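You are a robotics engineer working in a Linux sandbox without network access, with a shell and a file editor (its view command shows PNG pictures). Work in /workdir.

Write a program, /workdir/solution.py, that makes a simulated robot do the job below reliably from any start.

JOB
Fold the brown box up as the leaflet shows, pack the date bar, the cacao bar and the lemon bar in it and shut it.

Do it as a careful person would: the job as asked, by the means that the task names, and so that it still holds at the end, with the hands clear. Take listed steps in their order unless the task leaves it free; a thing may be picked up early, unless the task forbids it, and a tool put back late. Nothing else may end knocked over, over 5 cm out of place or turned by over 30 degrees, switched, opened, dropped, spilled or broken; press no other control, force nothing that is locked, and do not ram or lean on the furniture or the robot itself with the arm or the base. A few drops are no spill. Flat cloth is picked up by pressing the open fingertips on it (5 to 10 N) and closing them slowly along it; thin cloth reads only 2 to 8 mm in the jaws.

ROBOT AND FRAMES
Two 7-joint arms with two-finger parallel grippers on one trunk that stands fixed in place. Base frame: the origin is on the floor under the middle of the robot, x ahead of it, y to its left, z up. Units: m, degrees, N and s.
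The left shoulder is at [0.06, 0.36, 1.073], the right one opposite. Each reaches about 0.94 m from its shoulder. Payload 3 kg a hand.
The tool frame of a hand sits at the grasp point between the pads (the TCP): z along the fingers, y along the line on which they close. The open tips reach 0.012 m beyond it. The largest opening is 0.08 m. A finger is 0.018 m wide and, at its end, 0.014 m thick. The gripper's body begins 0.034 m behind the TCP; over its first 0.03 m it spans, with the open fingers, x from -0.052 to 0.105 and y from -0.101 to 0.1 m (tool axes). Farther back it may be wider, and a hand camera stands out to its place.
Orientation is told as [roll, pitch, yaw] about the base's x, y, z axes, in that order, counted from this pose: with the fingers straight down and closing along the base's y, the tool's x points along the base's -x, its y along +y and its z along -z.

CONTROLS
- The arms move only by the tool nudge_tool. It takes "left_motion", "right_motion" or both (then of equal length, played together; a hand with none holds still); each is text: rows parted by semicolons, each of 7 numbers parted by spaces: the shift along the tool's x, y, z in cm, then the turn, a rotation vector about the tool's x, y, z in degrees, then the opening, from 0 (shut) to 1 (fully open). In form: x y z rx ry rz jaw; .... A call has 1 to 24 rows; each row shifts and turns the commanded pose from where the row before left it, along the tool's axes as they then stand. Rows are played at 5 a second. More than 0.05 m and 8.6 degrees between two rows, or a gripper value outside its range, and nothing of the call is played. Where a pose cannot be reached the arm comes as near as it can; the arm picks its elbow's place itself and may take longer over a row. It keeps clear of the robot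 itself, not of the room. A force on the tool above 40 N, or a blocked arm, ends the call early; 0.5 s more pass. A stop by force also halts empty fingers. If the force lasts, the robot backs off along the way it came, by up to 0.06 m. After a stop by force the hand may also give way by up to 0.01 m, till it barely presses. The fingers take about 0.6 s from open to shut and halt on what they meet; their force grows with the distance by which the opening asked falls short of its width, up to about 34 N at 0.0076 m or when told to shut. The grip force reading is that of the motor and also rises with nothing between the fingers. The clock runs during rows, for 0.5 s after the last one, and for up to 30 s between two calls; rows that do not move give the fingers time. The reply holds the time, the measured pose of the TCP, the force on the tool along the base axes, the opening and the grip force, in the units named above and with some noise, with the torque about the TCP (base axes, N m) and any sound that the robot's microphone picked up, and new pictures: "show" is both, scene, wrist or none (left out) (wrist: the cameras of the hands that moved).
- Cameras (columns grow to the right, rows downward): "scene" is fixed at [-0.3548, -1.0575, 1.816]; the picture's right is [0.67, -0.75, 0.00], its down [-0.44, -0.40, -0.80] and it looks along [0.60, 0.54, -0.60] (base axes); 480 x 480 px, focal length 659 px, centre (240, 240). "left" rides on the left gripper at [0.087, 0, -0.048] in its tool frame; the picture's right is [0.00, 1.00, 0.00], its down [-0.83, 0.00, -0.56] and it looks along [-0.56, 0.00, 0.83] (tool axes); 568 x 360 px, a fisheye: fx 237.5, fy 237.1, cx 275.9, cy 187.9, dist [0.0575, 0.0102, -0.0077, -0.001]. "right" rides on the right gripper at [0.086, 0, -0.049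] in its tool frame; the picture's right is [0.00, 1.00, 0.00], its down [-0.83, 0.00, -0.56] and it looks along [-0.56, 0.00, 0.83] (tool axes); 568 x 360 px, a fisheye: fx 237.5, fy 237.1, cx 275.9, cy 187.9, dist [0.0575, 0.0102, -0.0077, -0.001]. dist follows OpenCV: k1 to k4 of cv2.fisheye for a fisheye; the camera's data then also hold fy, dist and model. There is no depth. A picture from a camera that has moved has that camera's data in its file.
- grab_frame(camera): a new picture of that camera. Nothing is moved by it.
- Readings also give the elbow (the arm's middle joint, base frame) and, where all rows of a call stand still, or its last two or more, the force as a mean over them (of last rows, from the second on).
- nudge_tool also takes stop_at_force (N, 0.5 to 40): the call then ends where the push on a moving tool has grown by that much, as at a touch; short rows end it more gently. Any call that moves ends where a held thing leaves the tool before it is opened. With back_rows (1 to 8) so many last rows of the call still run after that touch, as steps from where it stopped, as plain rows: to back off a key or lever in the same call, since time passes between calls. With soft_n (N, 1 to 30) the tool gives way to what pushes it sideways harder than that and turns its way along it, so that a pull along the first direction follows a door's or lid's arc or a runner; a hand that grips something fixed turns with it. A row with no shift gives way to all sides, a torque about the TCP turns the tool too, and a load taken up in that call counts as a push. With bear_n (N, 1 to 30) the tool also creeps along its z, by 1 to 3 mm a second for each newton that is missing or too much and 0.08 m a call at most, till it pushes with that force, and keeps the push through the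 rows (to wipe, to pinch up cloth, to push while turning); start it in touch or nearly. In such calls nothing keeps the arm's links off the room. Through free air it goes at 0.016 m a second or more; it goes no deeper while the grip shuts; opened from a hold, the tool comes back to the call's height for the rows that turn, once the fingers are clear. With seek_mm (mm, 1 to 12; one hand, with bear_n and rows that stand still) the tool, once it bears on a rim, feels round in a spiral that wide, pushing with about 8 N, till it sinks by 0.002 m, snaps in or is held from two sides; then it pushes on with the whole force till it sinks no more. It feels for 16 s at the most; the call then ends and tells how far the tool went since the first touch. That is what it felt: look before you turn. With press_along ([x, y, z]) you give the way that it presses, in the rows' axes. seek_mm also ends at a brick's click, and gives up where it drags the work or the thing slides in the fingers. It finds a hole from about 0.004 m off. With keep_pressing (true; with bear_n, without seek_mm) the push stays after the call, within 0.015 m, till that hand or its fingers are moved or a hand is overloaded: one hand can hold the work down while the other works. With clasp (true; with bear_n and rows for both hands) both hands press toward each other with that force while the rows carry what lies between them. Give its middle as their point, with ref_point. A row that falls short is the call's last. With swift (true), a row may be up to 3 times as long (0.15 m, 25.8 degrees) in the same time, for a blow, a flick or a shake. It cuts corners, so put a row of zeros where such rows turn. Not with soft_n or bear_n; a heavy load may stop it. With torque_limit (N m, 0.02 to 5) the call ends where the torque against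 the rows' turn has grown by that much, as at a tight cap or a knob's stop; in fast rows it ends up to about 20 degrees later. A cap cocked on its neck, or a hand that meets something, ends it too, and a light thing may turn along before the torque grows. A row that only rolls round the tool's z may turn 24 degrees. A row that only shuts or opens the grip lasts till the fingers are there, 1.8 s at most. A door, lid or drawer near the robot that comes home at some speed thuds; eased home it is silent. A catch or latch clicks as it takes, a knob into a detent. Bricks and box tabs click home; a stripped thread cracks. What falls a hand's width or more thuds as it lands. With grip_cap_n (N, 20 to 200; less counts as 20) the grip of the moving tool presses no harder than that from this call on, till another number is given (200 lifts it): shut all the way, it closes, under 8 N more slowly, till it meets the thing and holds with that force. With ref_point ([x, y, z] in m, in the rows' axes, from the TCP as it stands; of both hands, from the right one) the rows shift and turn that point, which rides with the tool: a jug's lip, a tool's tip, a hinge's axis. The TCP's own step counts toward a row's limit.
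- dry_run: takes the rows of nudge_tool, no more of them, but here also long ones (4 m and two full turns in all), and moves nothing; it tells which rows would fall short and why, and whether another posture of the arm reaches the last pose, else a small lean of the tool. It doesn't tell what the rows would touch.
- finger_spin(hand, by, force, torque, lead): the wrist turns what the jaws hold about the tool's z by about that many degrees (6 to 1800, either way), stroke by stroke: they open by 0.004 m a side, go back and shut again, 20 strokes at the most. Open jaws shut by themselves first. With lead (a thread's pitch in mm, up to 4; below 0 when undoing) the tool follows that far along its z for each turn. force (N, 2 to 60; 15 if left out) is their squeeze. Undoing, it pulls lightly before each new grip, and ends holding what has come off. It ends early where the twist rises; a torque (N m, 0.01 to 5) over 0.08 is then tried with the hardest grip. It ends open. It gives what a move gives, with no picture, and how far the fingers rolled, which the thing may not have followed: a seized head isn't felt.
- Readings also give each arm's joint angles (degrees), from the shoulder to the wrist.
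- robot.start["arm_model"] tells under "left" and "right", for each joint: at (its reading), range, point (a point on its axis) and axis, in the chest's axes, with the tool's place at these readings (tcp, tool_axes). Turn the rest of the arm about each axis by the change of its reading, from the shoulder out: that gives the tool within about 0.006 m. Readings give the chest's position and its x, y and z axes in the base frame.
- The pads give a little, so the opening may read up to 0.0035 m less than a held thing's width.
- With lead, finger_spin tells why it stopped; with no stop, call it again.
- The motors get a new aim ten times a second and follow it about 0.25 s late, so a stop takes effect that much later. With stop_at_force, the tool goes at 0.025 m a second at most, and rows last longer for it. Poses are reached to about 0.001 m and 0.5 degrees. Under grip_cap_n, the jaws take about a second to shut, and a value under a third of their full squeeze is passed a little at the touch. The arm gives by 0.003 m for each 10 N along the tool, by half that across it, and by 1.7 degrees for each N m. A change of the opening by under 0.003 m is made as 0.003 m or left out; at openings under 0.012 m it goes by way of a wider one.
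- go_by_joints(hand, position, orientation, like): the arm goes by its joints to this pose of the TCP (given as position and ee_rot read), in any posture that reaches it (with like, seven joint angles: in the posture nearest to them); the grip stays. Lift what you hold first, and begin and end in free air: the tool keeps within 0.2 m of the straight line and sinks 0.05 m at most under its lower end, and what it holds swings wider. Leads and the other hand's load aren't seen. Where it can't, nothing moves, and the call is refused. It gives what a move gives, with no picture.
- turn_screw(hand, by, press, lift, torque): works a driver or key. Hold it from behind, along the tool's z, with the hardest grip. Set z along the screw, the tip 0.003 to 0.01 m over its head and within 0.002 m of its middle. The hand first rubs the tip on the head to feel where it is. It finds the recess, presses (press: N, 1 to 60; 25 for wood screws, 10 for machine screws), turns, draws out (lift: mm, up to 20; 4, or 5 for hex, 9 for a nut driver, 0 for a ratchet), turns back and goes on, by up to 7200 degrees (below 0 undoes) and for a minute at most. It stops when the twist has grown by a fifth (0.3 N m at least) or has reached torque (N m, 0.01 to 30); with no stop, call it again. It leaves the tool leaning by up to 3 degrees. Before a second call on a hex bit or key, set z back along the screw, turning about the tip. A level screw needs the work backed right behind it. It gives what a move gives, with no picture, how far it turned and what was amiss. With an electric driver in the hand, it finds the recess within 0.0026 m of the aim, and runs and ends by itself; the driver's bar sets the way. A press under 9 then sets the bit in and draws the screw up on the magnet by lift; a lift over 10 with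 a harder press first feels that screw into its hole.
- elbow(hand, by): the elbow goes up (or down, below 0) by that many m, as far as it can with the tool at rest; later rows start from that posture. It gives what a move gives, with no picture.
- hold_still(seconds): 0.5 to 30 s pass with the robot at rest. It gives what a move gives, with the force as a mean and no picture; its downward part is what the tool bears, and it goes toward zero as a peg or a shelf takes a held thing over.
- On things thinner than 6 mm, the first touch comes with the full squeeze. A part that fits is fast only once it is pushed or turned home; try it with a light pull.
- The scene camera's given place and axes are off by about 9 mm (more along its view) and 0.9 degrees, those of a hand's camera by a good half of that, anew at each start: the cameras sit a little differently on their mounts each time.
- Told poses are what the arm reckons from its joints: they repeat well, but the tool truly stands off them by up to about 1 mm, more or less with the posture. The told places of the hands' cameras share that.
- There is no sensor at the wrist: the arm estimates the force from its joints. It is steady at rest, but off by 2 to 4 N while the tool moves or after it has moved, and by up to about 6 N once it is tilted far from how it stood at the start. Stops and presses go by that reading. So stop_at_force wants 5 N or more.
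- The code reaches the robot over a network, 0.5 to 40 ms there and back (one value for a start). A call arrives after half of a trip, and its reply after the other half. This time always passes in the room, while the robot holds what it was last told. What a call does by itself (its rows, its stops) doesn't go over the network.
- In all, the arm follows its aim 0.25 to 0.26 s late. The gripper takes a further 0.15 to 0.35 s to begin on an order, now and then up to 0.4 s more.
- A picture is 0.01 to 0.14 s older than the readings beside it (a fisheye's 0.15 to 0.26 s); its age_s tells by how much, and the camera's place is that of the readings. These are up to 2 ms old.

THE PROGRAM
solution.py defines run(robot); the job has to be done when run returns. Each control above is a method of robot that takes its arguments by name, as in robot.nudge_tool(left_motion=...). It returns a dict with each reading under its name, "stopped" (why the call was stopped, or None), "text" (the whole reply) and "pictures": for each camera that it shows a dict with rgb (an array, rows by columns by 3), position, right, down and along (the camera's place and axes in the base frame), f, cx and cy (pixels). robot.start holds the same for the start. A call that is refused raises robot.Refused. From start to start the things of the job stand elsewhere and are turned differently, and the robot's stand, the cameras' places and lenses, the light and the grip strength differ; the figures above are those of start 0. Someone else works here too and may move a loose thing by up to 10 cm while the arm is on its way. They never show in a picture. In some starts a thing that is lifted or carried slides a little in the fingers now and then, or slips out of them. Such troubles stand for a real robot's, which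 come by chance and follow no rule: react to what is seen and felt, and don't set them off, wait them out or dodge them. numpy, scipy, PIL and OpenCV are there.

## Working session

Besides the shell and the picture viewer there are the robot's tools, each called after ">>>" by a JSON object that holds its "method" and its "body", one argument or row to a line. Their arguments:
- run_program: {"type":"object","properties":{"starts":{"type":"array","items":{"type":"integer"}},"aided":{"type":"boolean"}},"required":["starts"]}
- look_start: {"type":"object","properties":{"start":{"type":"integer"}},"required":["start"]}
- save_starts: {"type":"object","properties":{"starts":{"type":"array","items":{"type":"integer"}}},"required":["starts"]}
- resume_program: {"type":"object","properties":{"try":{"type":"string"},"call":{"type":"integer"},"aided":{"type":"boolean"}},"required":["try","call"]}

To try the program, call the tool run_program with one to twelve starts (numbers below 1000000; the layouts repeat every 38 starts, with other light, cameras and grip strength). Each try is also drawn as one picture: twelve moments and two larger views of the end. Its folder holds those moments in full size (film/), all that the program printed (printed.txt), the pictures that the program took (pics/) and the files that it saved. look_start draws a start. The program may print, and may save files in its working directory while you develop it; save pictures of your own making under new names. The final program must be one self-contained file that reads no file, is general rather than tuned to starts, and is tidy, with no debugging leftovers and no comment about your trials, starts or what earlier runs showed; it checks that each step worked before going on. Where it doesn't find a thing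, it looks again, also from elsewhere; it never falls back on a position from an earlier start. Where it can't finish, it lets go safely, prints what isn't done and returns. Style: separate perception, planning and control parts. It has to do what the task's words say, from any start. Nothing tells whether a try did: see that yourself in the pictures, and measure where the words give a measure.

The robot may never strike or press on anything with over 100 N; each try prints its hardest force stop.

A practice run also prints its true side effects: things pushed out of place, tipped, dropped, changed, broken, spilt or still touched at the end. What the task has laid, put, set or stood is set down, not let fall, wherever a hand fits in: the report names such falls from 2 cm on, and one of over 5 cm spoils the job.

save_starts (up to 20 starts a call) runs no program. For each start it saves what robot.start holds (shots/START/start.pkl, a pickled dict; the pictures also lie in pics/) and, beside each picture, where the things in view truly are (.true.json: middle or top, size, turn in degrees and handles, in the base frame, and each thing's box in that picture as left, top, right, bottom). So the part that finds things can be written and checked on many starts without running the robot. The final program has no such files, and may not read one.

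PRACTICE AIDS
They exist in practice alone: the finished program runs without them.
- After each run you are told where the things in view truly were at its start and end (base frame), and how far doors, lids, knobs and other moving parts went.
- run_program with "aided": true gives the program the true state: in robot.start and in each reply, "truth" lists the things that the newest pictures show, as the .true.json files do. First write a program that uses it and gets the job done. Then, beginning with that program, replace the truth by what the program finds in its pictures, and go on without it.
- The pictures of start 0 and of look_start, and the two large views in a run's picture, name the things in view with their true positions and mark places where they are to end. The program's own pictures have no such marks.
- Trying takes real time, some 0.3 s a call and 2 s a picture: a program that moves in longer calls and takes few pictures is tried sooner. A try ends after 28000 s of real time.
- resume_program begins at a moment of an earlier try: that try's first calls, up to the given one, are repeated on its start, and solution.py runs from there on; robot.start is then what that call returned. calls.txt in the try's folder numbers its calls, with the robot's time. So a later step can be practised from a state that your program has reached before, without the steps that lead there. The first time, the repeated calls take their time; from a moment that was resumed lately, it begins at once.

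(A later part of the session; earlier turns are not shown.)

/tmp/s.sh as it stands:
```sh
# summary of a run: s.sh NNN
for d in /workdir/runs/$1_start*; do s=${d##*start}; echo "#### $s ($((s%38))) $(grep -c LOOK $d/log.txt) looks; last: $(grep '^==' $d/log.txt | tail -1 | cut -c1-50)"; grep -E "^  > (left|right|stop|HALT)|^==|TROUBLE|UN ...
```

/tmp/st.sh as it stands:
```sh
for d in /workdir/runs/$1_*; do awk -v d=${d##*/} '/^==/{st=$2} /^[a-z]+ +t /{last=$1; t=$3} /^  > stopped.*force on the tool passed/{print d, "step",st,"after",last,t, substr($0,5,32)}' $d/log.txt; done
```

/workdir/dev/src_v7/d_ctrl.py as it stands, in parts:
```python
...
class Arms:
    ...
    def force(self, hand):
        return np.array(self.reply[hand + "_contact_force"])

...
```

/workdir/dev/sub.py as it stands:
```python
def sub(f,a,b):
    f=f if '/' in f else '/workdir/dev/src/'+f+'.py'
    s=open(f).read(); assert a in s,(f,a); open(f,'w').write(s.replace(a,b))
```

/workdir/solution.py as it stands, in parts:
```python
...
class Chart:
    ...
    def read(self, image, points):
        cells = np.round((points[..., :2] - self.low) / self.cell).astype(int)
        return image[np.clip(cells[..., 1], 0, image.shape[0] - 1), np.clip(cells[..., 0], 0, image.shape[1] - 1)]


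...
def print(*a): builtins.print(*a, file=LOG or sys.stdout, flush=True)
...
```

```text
truly, at the end (base frame, m): brown box middle [0.607, -0.143, 0.741], turned 163.0 degrees; brown box inside top [0.606, -0.145, 0.743], turned 163.0 degrees; cacao bar middle [0.656, -0.16, 0.752], turned -18.0 degrees; lemon bar middle [0.605, -0.144, 0.752], turned -17.0 degrees; pothos cutting middle [0.669, 0.285, 0.824], turned -20.0 degrees; pothos cutting middle [0.723, 0.285, 0.824], turned 20.0 degrees; glass tube middle [0.669, 0.375, 0.813], turned -90.0 degrees; cutting holder middle [0.75, 0.285, 0.777], turned -90.0 degrees; pothos cutting middle [0.777, 0.285, 0.824], turned -5.0 degrees; glass tube middle [0.723, 0.375, 0.813], turned -90.0 degrees; brown box wall top middle [0.626, -0.078, 0.785], turned to 86.8 degrees (shut 90.0, open 0.0); brown box front wall middle [0.627, -0.075, 0.763], turned to 89.3 degrees (shut 90.0, open 0.0); brown box inner wall middle [0.625, -0.081, 0.764], turned to 92.2 degrees (shut 90.0, open 0.0); brown box right side middle [0.529, -0.12, 0.763], turned to 89.7 degrees (shut 90.0, open 0.0); glass tube middle [0.777, 0.375, 0.813], turned -90.0 degrees; pothos cutting middle [0.831, 0.285, 0.824], turned 10.0 degrees
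truly, parts that move: brown box right back ear turns from 90 (shut) to 0 (open) degrees: 0 at the start, 0 to 172 on the way, 89.4 at the end; brown box right side turns from 90 (shut) to 0 (open) degrees: 0 at the start, 0 to 131.9 on the way, 89.7 at the end; brown box right lid wing turns from 90 (shut) to 0 (open) degrees: 0 at the start, 0 to 172 on the way, 88 at the end; brown box inner wall turns from 90 (shut) to 0 (open) degrees: 0 at the start, 0 to 104.1 on the way, 92.2 at the end; brown box back wall turns from 90 (shut) to 0 (open) degrees: -0 at the start, -1.4 to 90.6 on the way, 87.4 at the end; brown box right front ear turns from 90 (shut) to 0 (open) degrees: -0 at the start, -0 to 172 on the way, 89.5 at the end; brown box wall top turns from 90 (shut) to 0 (open) degrees: -0 at the start, -0 to 98.1 on the way, 86.8 at the end; brown box left side turns from 90 (shut) to 0 (open) degrees: 0 at the start, 0 to 137 on the way, 89.6 at the end

start 138: the program ran to its end; ended at 834 s after 449 calls; force stops 1, the hardest at 40 N; side effects: none; picture: runs/052_start138/film.png
truly, at the start (base frame, m): brown box middle [0.671, -0.198, 0.741], turned 158.0 degrees; date bar middle [0.587, 0.185, 0.749], turned 23.0 degrees; brown box inside top [0.67, -0.199, 0.743], turned 158.0 degrees; cacao bar middle [0.79, 0.188, 0.749], turned 171.0 degrees; lemon bar middle [0.693, 0.106, 0.749], turned -22.0 degrees; pothos cutting middle [0.669, 0.285, 0.824], turned -20.0 degrees; pothos cutting middle [0.723, 0.285, 0.824], turned 20.0 degrees; glass tube middle [0.669, 0.375, 0.813], turned -90.0 degrees; pothos cutting middle [0.777, 0.285, 0.824], turned -5.0 degrees; glass tube middle [0.723, 0.375, 0.813], turned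 -90.0 degrees; cutting holder middle [0.75, 0.285, 0.777], turned -90.0 degrees; pothos cutting middle [0.831, 0.285, 0.824], turned 10.0 degrees; glass tube middle [0.777, 0.375, 0.813], turned -90.0 degrees; brown box right side middle [0.576, -0.158, 0.741], turned to 0.0 degrees (shut 90.0, open 0.0); brown box right back ear middle [0.541, -0.244, 0.741], turned to 0.0 degrees (shut 90.0, open 0.0); brown box back wall middle [0.636, -0.284, 0.741], turned to -0.0 degrees (shut 90.0, open 0.0)
truly, at the end (base frame, m): brown box middle [0.605, -0.144, 0.741], turned 163.0 degrees; date bar middle [0.557, -0.128, 0.752], turned -18.0 degrees; brown box inside top [0.605, -0.146, 0.743], turned 163.0 degrees; cacao bar middle [0.655, -0.162, 0.752], turned 163.0 degrees; lemon bar middle [0.606, -0.144, 0.752], turned -17.0 degrees; pothos cutting middle [0.669, 0.285, 0.824], turned -20.0 degrees; pothos cutting middle [0.723, 0.285, 0.824], turned 20.0 degrees; glass tube middle [0.669, 0.375, 0.813], turned -90.0 degrees; cutting holder middle [0.75, 0.285, 0.777], turned -90.0 degrees; pothos cutting middle [0.777, 0.285, 0.824], turned -5.0 degrees; glass tube middle [0.723, 0.375, 0.813], turned -90.0 degrees; brown box wall top middle [0.625, -0.079, 0.785], turned to 87.4 degrees (shut 90.0, open 0.0); brown box front wall middle [0.626, -0.076, 0.763], turned to 89.3 degrees (shut 90.0, open 0.0); brown box inner wall middle [0.624, -0.083, 0.764], turned to 91.7 degrees (shut 90.0, open 0.0); brown box right side middle [0.527, -0.121, 0.763], turned to 89.8 degrees (shut 90.0, open 0.0); brown box right lid wing middle [0.53, -0.126, 0.767], turned to 88.3 degrees (shut 90.0, open 0.0)
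truly, parts that move: brown box right side turns from 90 (shut) to 0 (open) degrees: 0 at the start, 0 to 136.6 on the way, 89.8 at the end; brown box right back ear turns from 90 (shut) to 0 (open) degrees: 0 at the start, -3.7 to 172 on the way, 89.3 at the end; brown box back wall turns from 90 (shut) to 0 (open) degrees: -0 at the start, -1.2 to 90.6 on the way, 87.1 at the end; brown box right front ear turns from 90 (shut) to 0 (open) degrees: -0 at the start, -3.7 to 172 on the way, 89.5 at the end; brown box right lid wing turns from 90 (shut) to 0 (open) degrees: 0 at the start, 0 to 172 on the way, 88.3 at the end; brown box front wall turns from 90 (shut) to 0 (open) degrees: -0 at the start, -0 to 92.5 on the way, 89.3 at the end; brown box lid turns from 90 (shut) to 0 (open) degrees: -0 at the start, -2.1 to 94 on the way, 94 at the end; brown box left side turns from 90 (shut) to 0 (open) degrees: 0 at the start, 0 to 137 on the way, 89.5 at the end

start 139: the program ran to its end; ended at 784 s after 405 calls; force stops 0; side effects: none; picture: runs/052_start139/film.png
truly, at the start (base frame, m): brown box middle [0.694, -0.221, 0.741], turned -176.0 degrees; date bar middle [0.715, 0.141, 0.749], turned -177.0 degrees; brown box inside top [0.695, -0.222, 0.743], turned -176.0 degrees; cacao bar middle [0.78, 0.011, 0.749], turned 103.0 degrees; lemon bar middle [0.857, 0.118, 0.749], turned 29.0 degrees; brown box right side middle [0.592, -0.229, 0.741], turned to 0.0 degrees (shut 90.0, open 0.0); brown box right back ear middle [0.599, -0.321, 0.741], turned to 0.0 degrees (shut 90.0, open 0.0); pothos cutting middle [0.669, 0.235, 0.824], turned -20.0 degrees; brown box right front ear middle [0.584, -0.134, 0.741], turned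 to -0.0 degrees (shut 90.0, open 0.0); brown box back wall middle [0.701, -0.314, 0.741], turned to -0.0 degrees (shut 90.0, open 0.0); brown box right lid wing middle [0.616, -0.411, 0.741], turned to 0.0 degrees (shut 90.0, open 0.0); pothos cutting middle [0.723, 0.235, 0.824], turned 20.0 degrees; glass tube middle [0.669, 0.325, 0.813], turned -90.0 degrees; brown box front wall middle [0.687, -0.128, 0.741], turned to -0.0 degrees (shut 90.0, open 0.0); brown box lid middle [0.708, -0.401, 0.741], turned to 0.0 degrees (shut 90.0, open 0.0); brown box wall top middle [0.685, -0.103, 0.741], turned to -0.0 degrees (shut 90.0, open 0.0)
truly, at the end (base frame, m): brown box middle [0.607, -0.143, 0.741], turned 163.0 degrees; date bar middle [0.557, -0.124, 0.752], turned 160.0 degrees; brown box inside top [0.606, -0.144, 0.743], turned 163.0 degrees; cacao bar middle [0.656, -0.156, 0.752], turned -17.0 degrees; lemon bar middle [0.607, -0.141, 0.752], turned -17.0 degrees; pothos cutting middle [0.669, 0.235, 0.824], turned -20.0 degrees; pothos cutting middle [0.723, 0.235, 0.824], turned 20.0 degrees; glass tube middle [0.669, 0.325, 0.813], turned -90.0 degrees; glass tube middle [0.723, 0.325, 0.813], turned -90.0 degrees; cutting holder middle [0.75, 0.235, 0.777], turned -90.0 degrees; pothos cutting middle [0.777, 0.235, 0.824], turned -5.0 degrees; brown box wall top middle [0.627, -0.077, 0.785], turned to 89.2 degrees (shut 90.0, open 0.0); brown box front wall middle [0.628, -0.074, 0.763], turned to 89.3 degrees (shut 90.0, open 0.0); glass tube middle [0.777, 0.325, 0.813], turned -90.0 degrees; brown box inner wall middle [0.626, -0.081, 0.763], turned to 89.8 degrees (shut 90.0, open 0.0); tube holder middle [0.75, 0.325, 0.755], turned -90.0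 degrees
truly, parts that move: brown box right side turns from 90 (shut) to 0 (open) degrees: 0 at the start, 0 to 133.3 on the way, 89.6 at the end; brown box right back ear turns from 90 (shut) to 0 (open) degrees: 0 at the start, -0.1 to 172 on the way, 89.4 at the end; brown box right front ear turns from 90 (shut) to 0 (open) degrees: -0 at the start, -0 to 172 on the way, 89.5 at the end; brown box back wall turns from 90 (shut) to 0 (open) degrees: -0 at the start, -1.2 to 90.7 on the way, 87.9 at the end; brown box right lid wing turns from 90 (shut) to 0 (open) degrees: 0 at the start, 0 to 172 on the way, 88.2 at the end; brown box front wall turns from 90 (shut) to 0 (open) degrees: -0 at the start, -0 to 93 on the way, 89.3 at the end; brown box lid turns from 90 (shut) to 0 (open) degrees: 0 at the start, -2 to 94.9 on the way, 94.9 at the end; brown box wall top turns from 90 (shut) to 0 (open) degrees: -0 at the start, -0 to 97.4 on the way, 89.2 at the end

start 141: the program ran to its end; ended at 757 s after 399 calls; force stops 0; side effects: none; picture: runs/052_start141/film.png
truly, at the start (base frame, m): brown box middle [0.698, -0.285, 0.741], turned 18.0 degrees; date bar middle [0.611, 0.204, 0.749], turned -64.0 degrees; brown box inside top [0.697, -0.283, 0.743], turned 18.0 degrees; cacao bar middle [0.803, 0.082, 0.749], turned 20.0 degrees; lemon bar middle [0.675, 0.11, 0.749], turned 110.0 degrees; pothos cutting middle [0.669, 0.285, 0.824], turned -20.0 degrees; brown box left back ear middle [0.571, -0.229, 0.741], turned to 0.0 degrees (shut 90.0, open 0.0); brown box left side middle [0.6, -0.317, 0.741], turned to 0.0 degrees (shut 90.0, open 0.0); pothos cutting middle [0.723, 0.285, 0.824], turned 20.0 degrees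; brown box left lid wing middle [0.551, -0.14, 0.741], turned to 0.0 degrees (shut 90.0, open 0.0); brown box lid flap middle [0.614, -0.034, 0.741], turned to 0.0 degrees (shut 90.0, open 0.0); brown box left front ear middle [0.63, -0.408, 0.741], turned to -0.0 degrees (shut 90.0, open 0.0); glass tube middle [0.669, 0.375, 0.813], turned -90.0 degrees; brown box back wall middle [0.668, -0.196, 0.741], turned to -0.0 degrees (shut 90.0, open 0.0); pothos cutting middle [0.777, 0.285, 0.824], turned -5.0 degrees; brown box lid middle [0.64, -0.113, 0.741], turned to 0.0 degrees (shut 90.0, open 0.0)
truly, at the end (base frame, m): brown box middle [0.607, -0.143, 0.741], turned 163.0 degrees; date bar middle [0.557, -0.126, 0.752], turned 157.0 degrees; brown box inside top [0.606, -0.145, 0.743], turned 163.0 degrees; cacao bar middle [0.658, -0.164, 0.752], turned -16.0 degrees; lemon bar middle [0.606, -0.15, 0.752], turned 163.0 degrees; pothos cutting middle [0.669, 0.285, 0.824], turned -20.0 degrees; pothos cutting middle [0.723, 0.285, 0.824], turned 20.0 degrees; glass tube middle [0.669, 0.375, 0.813], turned -90.0 degrees; cutting holder middle [0.75, 0.285, 0.777], turned -90.0 degrees; pothos cutting middle [0.777, 0.285, 0.824], turned -5.0 degrees; glass tube middle [0.723, 0.375, 0.813], turned -90.0 degrees; brown box wall top middle [0.626, -0.077, 0.785], turned to 89.0 degrees (shut 90.0, open 0.0); brown box front wall middle [0.627, -0.074, 0.763], turned to 89.3 degrees (shut 90.0, open 0.0); brown box inner wall middle [0.625, -0.081, 0.763], turned to 90.0 degrees (shut 90.0, open 0.0); brown box lid flap middle [0.624, -0.085, 0.761], turned to 84.6 degrees (shut 90.0, open 0.0); brown box right side middle [0.528, -0.119, 0.763], turned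 to 89.6 degrees (shut 90.0, open 0.0)
truly, parts that move: brown box left back ear turns from 90 (shut) to 0 (open) degrees: 0 at the start, 0 to 172 on the way, 90 at the end; brown box left side turns from 90 (shut) to 0 (open) degrees: 0 at the start, 0 to 128 on the way, 89.6 at the end; brown box left lid wing turns from 90 (shut) to 0 (open) degrees: 0 at the start, 0 to 172 on the way, 88.4 at the end; brown box lid flap turns from 90 (shut) to 0 (open) degrees: 0 at the start, 0 to 121.7 on the way, 84.6 at the end; brown box left front ear turns from 90 (shut) to 0 (open) degrees: -0 at the start, -0 to 172 on the way, 89.5 at the end; brown box back wall turns from 90 (shut) to 0 (open) degrees: -0 at the start, -1.5 to 90.7 on the way, 87.8 at the end; brown box lid turns from 90 (shut) to 0 (open) degrees: 0 at the start, -1.5 to 95 on the way, 95 at the end; brown box right back ear turns from 90 (shut) to 0 (open) degrees: 0 at the start, -3.5 to 172 on the way, 89.4 at the end

start 144: the program ran to its end; ended at 794 s after 421 calls; force stops 0; side effects: none; picture: runs/052_start144/film.png
truly, at the start (base frame, m): brown box middle [0.71, -0.083, 0.741], turned -180.0 degrees; date bar middle [0.725, 0.188, 0.749], turned 54.0 degrees; brown box inside top [0.71, -0.085, 0.743], turned -180.0 degrees; cacao bar middle [0.863, 0.028, 0.749], turned 5.0 degrees; lemon bar middle [0.806, 0.106, 0.749], turned 180.0 degrees; pothos cutting middle [0.669, 0.285, 0.824], turned -20.0 degrees; pothos cutting middle [0.723, 0.285, 0.824], turned 20.0 degrees; pothos cutting middle [0.777, 0.285, 0.824], turned -5.0 degrees; glass tube middle [0.669, 0.375, 0.813], turned -90.0 degrees; glass tube middle [0.723, 0.375, 0.813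], turned -90.0 degrees; cutting holder middle [0.75, 0.285, 0.777], turned -90.0 degrees; pothos cutting middle [0.831, 0.285, 0.824], turned 10.0 degrees; glass tube middle [0.777, 0.375, 0.813], turned -90.0 degrees; glass tube middle [0.831, 0.375, 0.813], turned -90.0 degrees; tube holder middle [0.75, 0.375, 0.755], turned -90.0 degrees; brown box right lid wing middle [0.617, -0.267, 0.741], turned to 0.0 degrees (shut 90.0, open 0.0)
truly, at the end (base frame, m): brown box middle [0.605, -0.145, 0.741], turned 163.0 degrees; date bar middle [0.555, -0.13, 0.752], turned -13.0 degrees; brown box inside top [0.605, -0.147, 0.743], turned 163.0 degrees; cacao bar middle [0.607, -0.145, 0.752], turned -16.0 degrees; pothos cutting middle [0.723, 0.285, 0.824], turned 20.0 degrees; cutting holder middle [0.75, 0.285, 0.777], turned -90.0 degrees; pothos cutting middle [0.777, 0.285, 0.824], turned -5.0 degrees; brown box wall top middle [0.625, -0.079, 0.785], turned to 89.0 degrees (shut 90.0, open 0.0); brown box front wall middle [0.626, -0.076, 0.763], turned to 89.3 degrees (shut 90.0, open 0.0); brown box inner wall middle [0.624, -0.083, 0.763], turned to 90.0 degrees (shut 90.0, open 0.0); brown box lid flap middle [0.623, -0.087, 0.762], turned to 84.6 degrees (shut 90.0, open 0.0); brown box right side middle [0.527, -0.121, 0.763], turned to 89.7 degrees (shut 90.0, open 0.0); brown box right lid wing middle [0.53, -0.127, 0.766], turned to 88.4 degrees (shut 90.0, open 0.0); pothos cutting middle [0.831, 0.285, 0.824], turned 10.0 degrees; tube holder middle [0.75, 0.375, 0.755], turned -90.0 degrees; brown box back wall middle [0.585, -0.214, 0.763], turned to 87.2 degrees (shut 90.0, open 0.0)
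truly, parts that move: brown box right lid wing turns from 90 (shut) to 0 (open) degrees: 0 at the start, 0 to 172 on the way, 88.4 at the end; brown box right front ear turns from 90 (shut) to 0 (open) degrees: -0 at the start, -1 to 172 on the way, 89.5 at the end; brown box inner wall turns from 90 (shut) to 0 (open) degrees: 0 at the start, 0 to 108 on the way, 90 at the end; brown box wall top turns from 90 (shut) to 0 (open) degrees: -0 at the start, -0 to 97.8 on the way, 89 at the end; brown box right back ear turns from 90 (shut) to 0 (open) degrees: 0 at the start, -1 to 172 on the way, 89.3 at the end; brown box right side turns from 90 (shut) to 0 (open) degrees: 0 at the start, 0 to 134.8 on the way, 89.7 at the end; brown box back wall turns from 90 (shut) to 0 (open) degrees: -0 at the start, -1.1 to 90.6 on the way, 87.2 at the end; brown box front wall turns from 90 (shut) to 0 (open) degrees: -0 at the start, -0.1 to 92.4 on the way, 89.3 at the end

start 145: the program ran to its end; ended at 762 s after 397 calls; force stops 0; side effects: none; picture: runs/052_start145/film.png
truly, at the start (base frame, m): brown box middle [0.677, -0.19, 0.741], turned 162.0 degrees; date bar middle [0.619, 0.025, 0.749], turned -17.0 degrees; brown box inside top [0.677, -0.191, 0.743], turned 162.0 degrees; cacao bar middle [0.805, 0.088, 0.749], turned 78.0 degrees; lemon bar middle [0.806, -0.006, 0.749], turned -41.0 degrees; brown box right lid wing middle [0.532, -0.336, 0.741], turned to 0.0 degrees (shut 90.0, open 0.0); brown box right back ear middle [0.551, -0.246, 0.741], turned to 0.0 degrees (shut 90.0, open 0.0); brown box lid middle [0.622, -0.362, 0.741], turned to -0.0 degrees (shut 90.0, open 0.0); brown box back wall middle [0.649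, -0.278, 0.741], turned to -0.0 degrees (shut 90.0, open 0.0); pothos cutting middle [0.669, 0.185, 0.824], turned -20.0 degrees; brown box right side middle [0.579, -0.158, 0.741], turned to 0.0 degrees (shut 90.0, open 0.0); brown box lid flap middle [0.596, -0.442, 0.741], turned to 0.0 degrees (shut 90.0, open 0.0); pothos cutting middle [0.723, 0.185, 0.824], turned 20.0 degrees; glass tube middle [0.669, 0.275, 0.813], turned -90.0 degrees; brown box left lid wing middle [0.709, -0.393, 0.741], turned to 0.0 degrees (shut 90.0, open 0.0); brown box left back ear middle [0.747, -0.309, 0.741], turned to 0.0 degrees (shut 90.0, open 0.0)
truly, at the end (base frame, m): brown box middle [0.606, -0.146, 0.741], turned 163.0 degrees; date bar middle [0.556, -0.127, 0.752], turned -17.0 degrees; brown box inside top [0.606, -0.147, 0.743], turned 163.0 degrees; cacao bar middle [0.656, -0.161, 0.752], turned -17.0 degrees; lemon bar middle [0.607, -0.142, 0.752], turned -17.0 degrees; pothos cutting middle [0.669, 0.185, 0.824], turned -20.0 degrees; glass tube middle [0.669, 0.275, 0.813], turned -90.0 degrees; pothos cutting middle [0.723, 0.185, 0.824], turned 20.0 degrees; glass tube middle [0.723, 0.275, 0.813], turned -90.0 degrees; cutting holder middle [0.75, 0.185, 0.777], turned -90.0 degrees; pothos cutting middle [0.777, 0.185, 0.824], turned -5.0 degrees; glass tube middle [0.777, 0.275, 0.813], turned -90.0 degrees; tube holder middle [0.75, 0.275, 0.755], turned -90.0 degrees; brown box wall top middle [0.626, -0.08, 0.785], turned to 87.3 degrees (shut 90.0, open 0.0); brown box front wall middle [0.627, -0.077, 0.763], turned to 89.3 degrees (shut 90.0, open 0.0); brown box inner wall middle [0.625, -0.084, 0.764], turned to 91.8 degrees (shut 90.0,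 open 0.0)
truly, parts that move: brown box right lid wing turns from 90 (shut) to 0 (open) degrees: 0 at the start, 0 to 172 on the way, 88.7 at the end; brown box right back ear turns from 90 (shut) to 0 (open) degrees: 0 at the start, -2.9 to 172 on the way, 89.8 at the end; brown box lid turns from 90 (shut) to 0 (open) degrees: -0 at the start, -1.5 to 94 on the way, 94 at the end; brown box back wall turns from 90 (shut) to 0 (open) degrees: -0 at the start, -1.4 to 90.7 on the way, 87.5 at the end; brown box right side turns from 90 (shut) to 0 (open) degrees: 0 at the start, 0 to 136.1 on the way, 89.6 at the end; brown box lid flap turns from 90 (shut) to 0 (open) degrees: 0 at the start, 0 to 122.9 on the way, 85.6 at the end; brown box left lid wing turns from 90 (shut) to 0 (open) degrees: 0 at the start, 0 to 172 on the way, 88.7 at the end; brown box left back ear turns from 90 (shut) to 0 (open) degrees: 0 at the start, -4.2 to 172 on the way, 90.2 at the end
```

```bash
cd /workdir; bash /tmp/s.sh 052 | cut -c1-200; bash /tmp/st.sh 052 | cut -c1-200; cd runs; for r in 052_*; do echo -n "$r: "; awk '/^== 6/,/^== 7/' $r/log.txt | grep -B1 -E "areas \[ *0\. +-?[0-9]+\.\]" | grep -oE " f=[0-9/None]+|areas \[ *0\. +-?[0-9]+\.\]" | tr '\n' ' '; echo -n " looks per step:"; awk '/^== /{if(k!="")printf " %d",n; k=$2;n=0} /LOOK/{n++} END{printf " %d\n",n}' $r/log.txt; done
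```

```text
#### 125 (11) 22 looks; last: == 10 end t 790.0
== 3 t 143.0| UNWOUND right|== 7 t 490.1| UNWOUND right|== 8 t 547.0| PULL date [845. 127. 31. -45. -16. -12. 0.] (791.5, 138.5, 148.5 deg) | PULL lemon [863. 262. 31. 60. -4. -11. 0.] (820.5, 231.0, 
#### 127 (13) 21 looks; last: == 10 end t 749.0
== 3 t 126.8| UNWOUND right|== 8 t 518.3| PULL cacao [844. 82. 33. 60. 9. -27. 0.] (763.0, 39.5, 74.5 deg) |
#### 129 (15) 22 looks; last: == 10 end t 803.6
== 3 t 121.1| UNWOUND right|== 8 t 510.0| > HALT the bar is not in the jaws| UNWOUND right| PULL date [ 637. 160. 31. -150. -12. 0. 0.] (607.5, 172.0, 8.5 deg) | PULL cacao [737. 193. 31. 60. 23. -16.
#### 134 (20) 23 looks; last: == 10 end t 838.8
== 3 t 122.3| UNWOUND right|== 8 t 530.7| PULL date [618. 222. 30. -75. -12. 0. 0.] (598.5, 200.0, 37.0 deg) | > stopped in row 10 (left hand): the held thing left the tool; the commanded pose is now 
#### 135 (21) 23 looks; last: == 10 end t 821.8
== 3 t 121.1| UNWOUND right|== 8 t 520.7| > HALT the bar is not in the jaws| UNWOUND right| PULL cacao [ 809. 99. 30. -195. -7. -10. 0.] (792.0, 112.0, 83.0 deg) | PULL lemon [835. 186. 31. 60. 23. -1
#### 136 (22) 22 looks; last: == 10 end t 778.8
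== 3 t 122.3| UNWOUND right|== 8 t 533.3| PULL date [ 596. 145. 31. -165. -12. 0. 0.] (600.0, 141.5, 90.0 deg)| PULL cacao [796. 106. 30. -45. -7. -10. 0.] (738.0, 116.0, 24.5 deg) |
#### 137 (23) 21 looks; last: == 10 end t 761.2
== 3 t 122.8| UNWOUND right|== 8 t 516.5| PULL cacao [785. 176. 30. 60. 7. -10. 0.] (772.0, 132.0, 93.0 deg) | PULL lemon [ 782. 32. 31. -195. -12. 0. 0.] (763.0, 44.0, 97.0 deg) |
#### 138 (24) 24 looks; last: == 10 end t 830.9
== 1 t 31.8| > stopped in row 5 (right hand): the force on the tool passed its limit at 40 N | UNWOUND right|== 3 t 143.8| UNWOUND right|== 8 t 545.0| PULL date [ 584. 174. 31. -165. -12. 0. 0.] (588.
#### 139 (25) 21 looks; last: == 10 end t 779.5
== 3 t 130.2| UNWOUND right|== 8 t 530.3| PULL date [729. 141. 30. 60. 16. -12. 0.] (686.0, 69.0, 3.0 deg) | PULL cacao [ 776. -0. 31. -165. -12. 0. 0.] (750.5, 11.5, 101.5 deg) | PULL lemon [ 865. 11
#### 141 (27) 21 looks; last: == 10 end t 754.0
== 5 t 287.0| UNWOUND right|== 8 t 525.2| PULL date [617. 197. 31. 60. -7. -10. 0.] (612.5, 194.0, 114.5 deg) | PULL cacao [ 817. 82. 31. -135. -7. -10. 0.] (789.5, 98.5, 18.5 deg) |
#### 144 (30) 23 looks; last: == 10 end t 789.8
== 3 t 143.3| UNWOUND right|== 8 t 547.3| PULL date [737. 184. 30. 60. 16. -12. 0.] (724.5, 127.5, 54.5 deg) | > stopped in row 5 (left hand): the force on the tool changed by as much as was asked; th
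#### 145 (31) 21 looks; last: == 10 end t 758.4
== 3 t 128.5| UNWOUND right|== 8 t 521.1| PULL cacao [809. 76. 31. 60. -7. -10. 0.] (729.5, 42.5, 78.5 deg) | PULL lemon [ 806. -19. 30. -195. -6. -19. 0.] (716.5, -36.0, 137.0 deg) |
052_start138 step 1 after pressed 44.6 stopped in row 5 (right hand): t
052_start125: areas [    0. -1683.]  looks per step: 0 3 2 4 1 2 4 2 3 1 0
052_start127:  f=64/68/64 areas [    0. -1687.]  looks per step: 0 2 2 4 1 2 4 2 3 1 0
052_start129:  f=64/61/60 areas [    0. -1707.]  looks per step: 0 2 2 4 1 2 4 2 4 1 0
052_start134: areas [    0. -1680.]  looks per step: 0 2 2 5 1 2 4 2 4 1 0
052_start135: areas [    0. -1716.]  looks per step: 0 2 2 5 1 2 4 2 4 1 0
052_start136: areas [    0. -1892.]  looks per step: 0 2 2 5 1 2 4 2 3 1 0
052_start137: areas [    0. -1800.]  looks per step: 0 2 2 4 1 2 4 2 3 1 0
052_start138: areas [    0. -1782.]  looks per step: 0 4 2 4 1 2 4 2 4 1 0
052_start139: areas [    0. -1692.]  looks per step: 0 2 2 4 1 2 4 2 3 1 0
052_start141: areas [    0. -1614.]  looks per step: 0 2 2 4 1 2 4 2 3 1 0
052_start144: areas [    0. -1771.]  looks per step: 0 3 2 5 1 2 4 2 3 1 0
052_start145: areas [    0. -1744.]  looks per step: 0 2 2 4 1 2 4 2 3 1 0
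```

```bash
cd /workdir/runs; for s in 129 134 144; do echo "#### $s"; awk '/^== 8/,/^== 9/' 052_start$s/log.txt | sed 's/ | r e.*//' | grep -v "^      \. [dcl] " | cut -c1-170 | head -32; done
```

```text
#### 129
== 8 packing the bars t 510.0
    BARS d(682.5, 100.0, 10.0 deg)e(1.5 0.0 -1) c(726.0, 198.5, 84.5 deg)e(3.0 1.5 -0) l(856.5, 144.0, 21.5 deg)e(0.5 1.0 -2)
    BARS d(681.0, 97.5, 10.0 deg)e(0.0 -2.5 -1) c(726.0, 198.5, 84.5 deg)e(3.0 1.5 -0) l(856.5, 144.0, 21.5 deg)e(0.5 1.0 -2)
picked    t 551.6 | l e(-0.8 -0.6 -0.1) F(0.3 -0.8 0.3) w29.7 g0
  > HALT the bar is not in the jaws
    LOOK t 570 (605.4, -146.1, -197.0 deg) err(0.4 0.9 -0.0) f=64/61/60
      . JAW 29.7 29.125 ; UNWOUND left [7.4, -7.2, 14.7, 137.9, 2.3, 49.1, 20.7] ; UNWOUND right [1.0, -7.6, -23.0, 137.9, -3.9, 49.3, -19.1] ; areas [0.] ; share 0.90
    BARS d(637.5, 172.0, 8.5 deg)e(1.5 0.0 -2) c(726.0, 198.5, 84.5 deg)e(3.0 1.5 -0) l(856.5, 144.0, 21.5 deg)e(0.5 1.0 -2)
pressed   t 585.2 | l e(0.1 -0.1 2.0) F(1.0 0.0 5.1) w0.0 g31
pulled    t 586.5 | l e(1.3 0.3 1.9) F(2.5 -1.7 2.8) w0.0 g31
    BARS d(608.5, 170.5, 7.0 deg)e(-0.5 -1.5 -1) c(726.0, 198.5, 84.5 deg)e(3.0 1.5 -0) l(856.5, 144.0, 21.5 deg)e(0.5 1.0 -2)
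      . PULL date [ 637.  160.   31. -150.  -12.    0.    0.] (607.5, 172.0, 8.5 deg) ; d 1.51 0.25 (608.5, 170.5, 7.0 deg)
picked    t 610.1 | l e(-0.3 1.2 0.9) F(0.9 0.2 1.3) w30.8 g13
over      t 616.4 | l e(-1.3 1.5 -0.4) F(2.0 0.0 -0.8) w30.8 g12
placed    t 621.5 | l e(-1.3 1.1 -0.9) F(1.3 -2.1 0.6) w39.8 g0
shoved    t 629.4 | l e(0.7 -1.1 0.4) F(0.3 -0.9 -0.7) w0.0 g31
    LOOK t 638 (605.8, -145.6, -197.1 deg) err(0.8 1.4 -0.1) f=64/60/60
      . JAW 29.9 29.5 ; areas [0.] ; share 0.90
    BARS d(554.0, -132.0, 161.5 deg)e(-1.0 0.0 -2) c(726.0, 198.5, 84.5 deg)e(3.0 1.5 -0) l(856.5, 144.0, 21.5 deg)e(0.5 1.0 -2)
pressed   t 652.4 | l e(-0.0 -0.6 2.8) F(-0.7 0.7 5.0) w0.0 g31
pulled    t 654.5 | l e(0.3 -0.4 2.5) F(1.4 0.7 4.8) w0.0 g31
    BARS d(554.0, -132.0, 161.5 deg)e(-1.0 0.0 -2) c(724.0, 138.5, 84.5 deg)e(1.0 1.5 -0) l(856.5, 144.0, 21.5 deg)e(0.5 1.0 -2)
      . PULL cacao [737. 193.  31.  60.  23. -16.   0.] (726.0, 138.5, 84.5 deg) ; c 1.34 0.25 (724.0, 138.5, 84.5 deg) ; c 1.34 0.25 (724.0, 138.0, 84.0 deg)
picked    t 678.3 | l e(0.0 0.5 0.4) F(1.4 -2.5 0.9) w31.1 g18
over      t 686.3 | l e(1.4 0.5 -1.0) F(1.4 -1.6 -2.7) w31.1 g18
placed    t 691.5 | l e(1.3 0.1 -1.2) F(1.6 -0.7 0.0) w40.0 g0
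shoved    t 699.4 | l e(-0.8 -0.0 0.9) F(0.9 0.1 0.4) w0.0 g30
    LOOK t 708 (605.4, -145.6, -197.1 deg) err(0.4 1.4 -0.1) f=64/60/60
      . JAW 29.2 28.625 ; areas [0.] ; share 0.91
    BARS d(554.0, -132.0, 161.5 deg)e(-1.0 0.0 -2) c(655.5, -160.5, 163.0 deg)e(0.5 0.5 0) l(856.5, 144.0, 21.5 deg)e(0.5 1.0 -2)
pressed   t 719.6 | l e(0.6 -0.5 2.5) F(2.2 0.4 0.9) w0.0 g30
pulled    t 722.3 | l e(0.8 -0.2 2.4) F(1.7 0.0 4.0) w0.0 g30
#### 134
== 8 packing the bars t 530.7
    BARS d(628.5, 230.0, 37.0 deg)e(-0.5 0.0 1) c(687.5, 131.0, 83.0 deg)e(0.5 0.0 0) l(786.0, 245.0, 117.0 deg)e(0.0 0.0 -1)
pressed   t 555.4 | l e(0.7 0.9 -0.6) F(-1.9 3.1 2.3) w0.0 g17
pulled    t 557.1 | l e(0.9 0.6 -0.4) F(0.3 3.2 -0.6) w0.0 g17
    BARS d(687.5, 225.0, 33.0 deg)e(-0.5 1.0 0) c(687.5, 131.0, 83.0 deg)e(0.5 0.0 0) l(786.0, 245.0, 117.0 deg)e(0.0 0.0 -1)
      . PULL date [618. 222.  30. -75. -12.   0.   0.] (598.5, 200.0, 37.0 deg) ; d 1.52 0.29 (687.5, 225.0, 33.0 deg) ; d 1.52 0.29 (687.5, 225.5, 34.0 deg)
    BARS d(687.5, 225.0, 33.0 deg)e(-0.5 1.0 0) c(687.5, 132.5, 83.0 deg)e(0.5 1.5 0) l(786.0, 245.0, 117.0 deg)e(0.0 0.0 -1)
picked    t 590.3 | l e(-0.1 -0.1 -0.1) F(-2.3 1.9 0.9) w31.9 g8
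  > stopped in row 10 (left hand): the held thing left the tool; the commanded pose is now the measured one
  > HALT stopped in row 10 (left hand): the held thing left the tool; the commanded pose is now the measured one
    LOOK t 611 (605.0, -146.8, -196.3 deg) err(1.0 -0.8 0.7)
      . JAW 29.4 29.0 ; UNWOUND left [7.3, -7.4, 14.8, 138.2, 2.5, 48.8, 20.5] ; UNWOUND right [1.4, -7.7, -23.5, 138.1, -3.9, 48.9, -19.4] ; areas [0.] ; share 0.93
    BARS d(687.5, 225.0, 33.0 deg)e(-0.5 1.0 0) c(661.0, 41.5, 83.0 deg)e(0.0 -0.5 0) l(786.0, 245.0, 117.0 deg)e(0.0 0.0 -1)
    BARS d(687.5, 225.0, 33.0 deg)e(-0.5 1.0 0) c(661.0, 43.5, 83.0 deg)e(0.0 1.5 0) l(786.0, 245.0, 117.0 deg)e(0.0 0.0 -1)
picked    t 636.5 | l e(0.4 -0.2 -0.3) F(-1.2 2.6 1.7) w32.1 g7
over      t 643.4 | l e(1.0 0.1 -0.3) F(-0.5 3.0 -0.1) w32.1 g6
placed    t 648.5 | l e(-0.1 0.1 -0.6) F(-0.7 3.0 -0.8) w40.1 g0
shoved    t 656.5 | l e(0.5 0.3 0.6) F(-1.5 2.3 0.2) w0.0 g16
    LOOK t 665 (604.7, -146.9, -196.3 deg) err(0.7 -0.9 0.7)
      . JAW 29.7 29.25 ; areas [0.] ; share 0.93
    BARS d(687.5, 225.0, 33.0 deg)e(-0.5 1.0 0) c(555.5, -130.5, 157.0 deg)e(-0.5 0.5 0) l(786.0, 245.0, 117.0 deg)e(0.0 0.0 -1)
pressed   t 680.1 | l e(0.4 -0.6 1.5) F(0.6 2.9 3.3) w0.0 g17
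pulled    t 681.8 | l e(0.2 -0.4 1.3) F(2.1 4.0 2.0) w0.0 g17
    BARS d(665.0, 200.0, 34.5 deg)e(0.0 -1.0 0) c(555.5, -130.5, 157.0 deg)e(-0.5 0.5 0) l(786.0, 245.0, 117.0 deg)e(0.0 0.0 -1)
      . PULL date [698. 217.  30.  75. -12.   0.   0.] (657.5, 195.0, 33.0 deg) ; d 1.55 0.26 (665.0, 200.0, 34.5 deg)
picked    t 707.2 | l e(-0.1 0.2 0.4) F(0.4 2.3 -0.3) w31.6 g6
over      t 714.2 | l e(2.1 0.6 -0.7) F(-1.7 3.7 -1.1) w31.6 g6
placed    t 719.2 | l e(1.9 -0.2 0.3) F(-0.7 2.3 1.9) w39.6 g0
shoved    t 727.2 | l e(-0.5 0.4 -0.5) F(-1.1 1.5 -0.6) w0.0 g17
    LOOK t 736 (605.0, -146.4, -196.3 deg) err(1.0 -0.4 0.7)
      . JAW 29.3 28.875 ; areas [0.] ; share 0.91
    BARS d(658.5, -161.0, 161.5 deg)e(2.5 0.0 0) c(555.5, -130.5, 157.0 deg)e(-0.5 0.5 0) l(786.0, 245.0, 117.0 deg)e(0.0 0.0 -1)
#### 144
== 8 packing the bars t 547.3
    BARS d(724.5, 187.5, 54.5 deg)e(-0.5 -0.5 0) c(864.0, 28.5, 3.0 deg)e(1.0 0.5 -2) l(806.5, 102.5, 0.0 deg)e(0.5 -3.5 0)
pressed   t 573.3 | l e(-0.0 -0.7 2.7) F(-1.0 0.8 4.9) w0.0 g27
pulled    t 575.4 | l e(0.6 -0.9 2.7) F(-0.4 -0.1 6.2) w0.0 g26
    BARS d(727.5, 126.5, 54.0 deg)e(1.5 -2.5 0) c(864.0, 28.5, 3.0 deg)e(1.0 0.5 -2) l(806.5, 102.5, 0.0 deg)e(0.5 -3.5 0)
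      . PULL date [737. 184.  30.  60.  16. -12.   0.] (724.5, 127.5, 54.5 deg) ; d 1.5 0.26 (728.0, 126.5, 54.5 deg) ; d 1.52 0.26 (727.5, 126.5, 54.0 deg)
picked    t 599.6 | l e(-0.3 0.2 1.4) F(0.9 -1.2 -0.8) w31.5 g7
over      t 607.0 | l e(1.5 -0.7 1.3) F(2.6 -2.0 -0.1) w31.5 g6
  > stopped in row 5 (left hand): the force on the tool changed by as much as was asked; the commanded pose now lies on the row's line, as far along as the tool got
placed    t 612.5 | l e(-0.6 0.5 -0.3) F(0.7 -2.0 -0.3) w39.6 g0
shoved    t 620.4 | l e(-0.5 0.2 0.4) F(3.1 -0.9 -0.4) w0.0 g27
    LOOK t 629 (604.5, -147.3, -196.6 deg) err(0.5 -0.3 0.4)
      . JAW 29.7 29.25 ; areas [0.] ; share 0.94
    BARS d(553.0, -131.5, 167.0 deg)e(0.0 0.5 1) c(864.0, 28.5, 3.0 deg)e(1.0 0.5 -2) l(806.5, 102.5, 0.0 deg)e(0.5 -3.5 0)
pressed   t 643.1 | l e(2.0 -0.6 3.3) F(-0.9 -2.3 3.9) w0.0 g27
pulled    t 644.2 | l e(2.2 -1.0 3.3) F(2.9 -2.1 5.0) w0.0 g26
    BARS d(553.0, -131.5, 167.0 deg)e(0.0 0.5 1) c(864.0, 28.5, 3.0 deg)e(1.0 0.5 -2) l(792.0, 117.0, 0.0 deg)e(0.0 -3.0 0)
      . PULL lemon [ 809.   89.   30. -195.   -7.  -10.    0.] (791.5, 117.5, 0.0 deg) ; l 1.53 0.26 (792.0, 117.0, 0.0 deg) ; l 1.57 0.26 (792.0, 117.0, 0.0 deg)
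picked    t 668.5 | l e(0.9 -0.3 0.2) F(0.5 -0.7 3.0) w31.8 g12
over      t 674.5 | l e(0.8 -0.6 -0.8) F(0.5 -0.3 -1.3) w31.8 g12
placed    t 679.5 | l e(0.7 -0.6 -0.6) F(0.0 -1.5 0.0) w39.9 g0
shoved    t 687.4 | l e(-1.2 0.4 -0.8) F(-0.2 -2.7 0.1) w0.0 g26
    LOOK t 696 (604.8, -147.2, -196.7 deg) err(0.8 -0.2 0.3)
      . JAW 29.4 28.875 ; areas [0.] ; share 0.93
    BARS d(553.0, -131.5, 167.0 deg)e(0.0 0.5 1) c(864.0, 28.5, 3.0 deg)e(1.0 0.5 -2) l(655.5, -161.5, 168.5 deg)e(1.5 -0.5 0)
pressed   t 707.9 | l e(0.2 -0.9 3.6) F(-0.8 -3.2 6.8) w0.0 g26
pulled    t 711.2 | l e(0.4 -1.7 3.2) F(2.9 -3.6 8.0) w0.0 g26
    BARS d(553.0, -131.5, 167.0 deg)e(0.0 0.5 1) c(762.0, 26.5, 4.5 deg)e(0.0 -1.5 0) l(655.5, -161.5, 168.5 deg)e(1.5 -0.5 0)
      . PULL cacao [857.  18.  31. -30. -21. -28.   0.] (759.0, 28.5, 3.0 deg) ; c 1.28 0.24 (762.0, 26.5, 4.5 deg)
picked    t 734.3 | l e(0.6 -0.3 0.4) F(1.6 -1.9 1.5) w32.1 g7
over      t 739.2 | l e(-0.2 -0.7 -1.2) F(1.2 -0.3 -1.9) w32.1 g7
placed    t 744.4 | l e(0.2 -0.7 -1.3) F(0.4 -1.2 0.0) w39.9 g0
```

```bash
cd /workdir/dev; python3 - <<'E'
from sub import sub
sub('d_ctrl','''        Asked for nearly the width that they hold, they may shut with their full force. Tried in free air.
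''','''        Asked for nearly the width that they hold, they may shut with their full force. The hand has to be empty.
''')
E
cd /workdir; python3 dev/loc.py final; cp solution.py dev/final_053.py; wc -l solution.py; awk 'length>120' solution.py; grep -nE "debug|report\(|dbg|truth|open\(|pickle|import " solution.py; grep -nE "#" solution.py | cut -c1-140; python3 - <<'E'
import ast,re
s=open('/workdir/solution.py').read(); t=ast.parse(s)
names=[n.name for n in ast.walk(t) if isinstance(n,(ast.FunctionDef,ast.ClassDef))]+[x.id for n in t.body if isinstance(n,ast.Assign) for g in n.targets for x in ast.walk(g) if isinstance(x,ast.Name)]
print('unused:',[n for n in names if len(re.findall(r'\b'+n+r'\b',s))<2])
E
python3 -m pyflakes solution.py 2>&1 | head; tail -15 solution.py
```

```text
1492 solution.py
2:import re
3:from itertools import islice, product
5:import cv2
6:import numpy as np
7:from scipy.spatial.transform import Rotation
9:# Lengths are in mm and angles in degrees throughout; heights count from the table top.
10:# Box frame: origin under the middle of the base, +y toward the lid, +x toward the right side.
72:# ---------------------------------------------------------------- perception
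176:        # The rim of the lens and the part with the hand's own fingers tell nothing.
505:# ------------------------------------------------------------------ planning
506:# A waypoint is [x, y, z of the TCP, yaw, lean about x, lean about y, opening].
896:# ------------------------------------------------------------------- control
941:                # Card that gives in the jaws is reported as lost, so the rest is still played.
1024:# ------------------------------------------------------------------- the job
1050:    # Getting about
1086:    # Looking
1142:    # Moving the box
1162:        # The fingers slip on the card, so they go a little farther than it has to.
1202:    # Folding
1350:    # Packing
1442:    # Shutting
unused: ['run']
python3.13: No module named pyflakes
        free = shifted(over_lid(box, 0), box, (0, 4, 8))
        arms.play({"right": [over_lid(box, 0), free, raised(free, 60)]}, 8)


def run(robot):
    job = Job(robot)
    steps = job.steps()
    for done, (_, step) in enumerate(steps):
        try:
            step()
        except Exception as trouble:
            print("Stopped: %s. Not done: %s." % (trouble, "; ".join(what for what, _ in steps[done:])))
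            job.let_go()
            return
    job.step_aside("right")
```

```bash
cd /workdir; cmp solution.py dev/final_053.py && echo same; wc -l solution.py; python3 -c "import ast;ast.parse(open('solution.py').read())"; ls
```

```text
same
1492 solution.py
dev
pics
runs
shots
solution.py
start0
```

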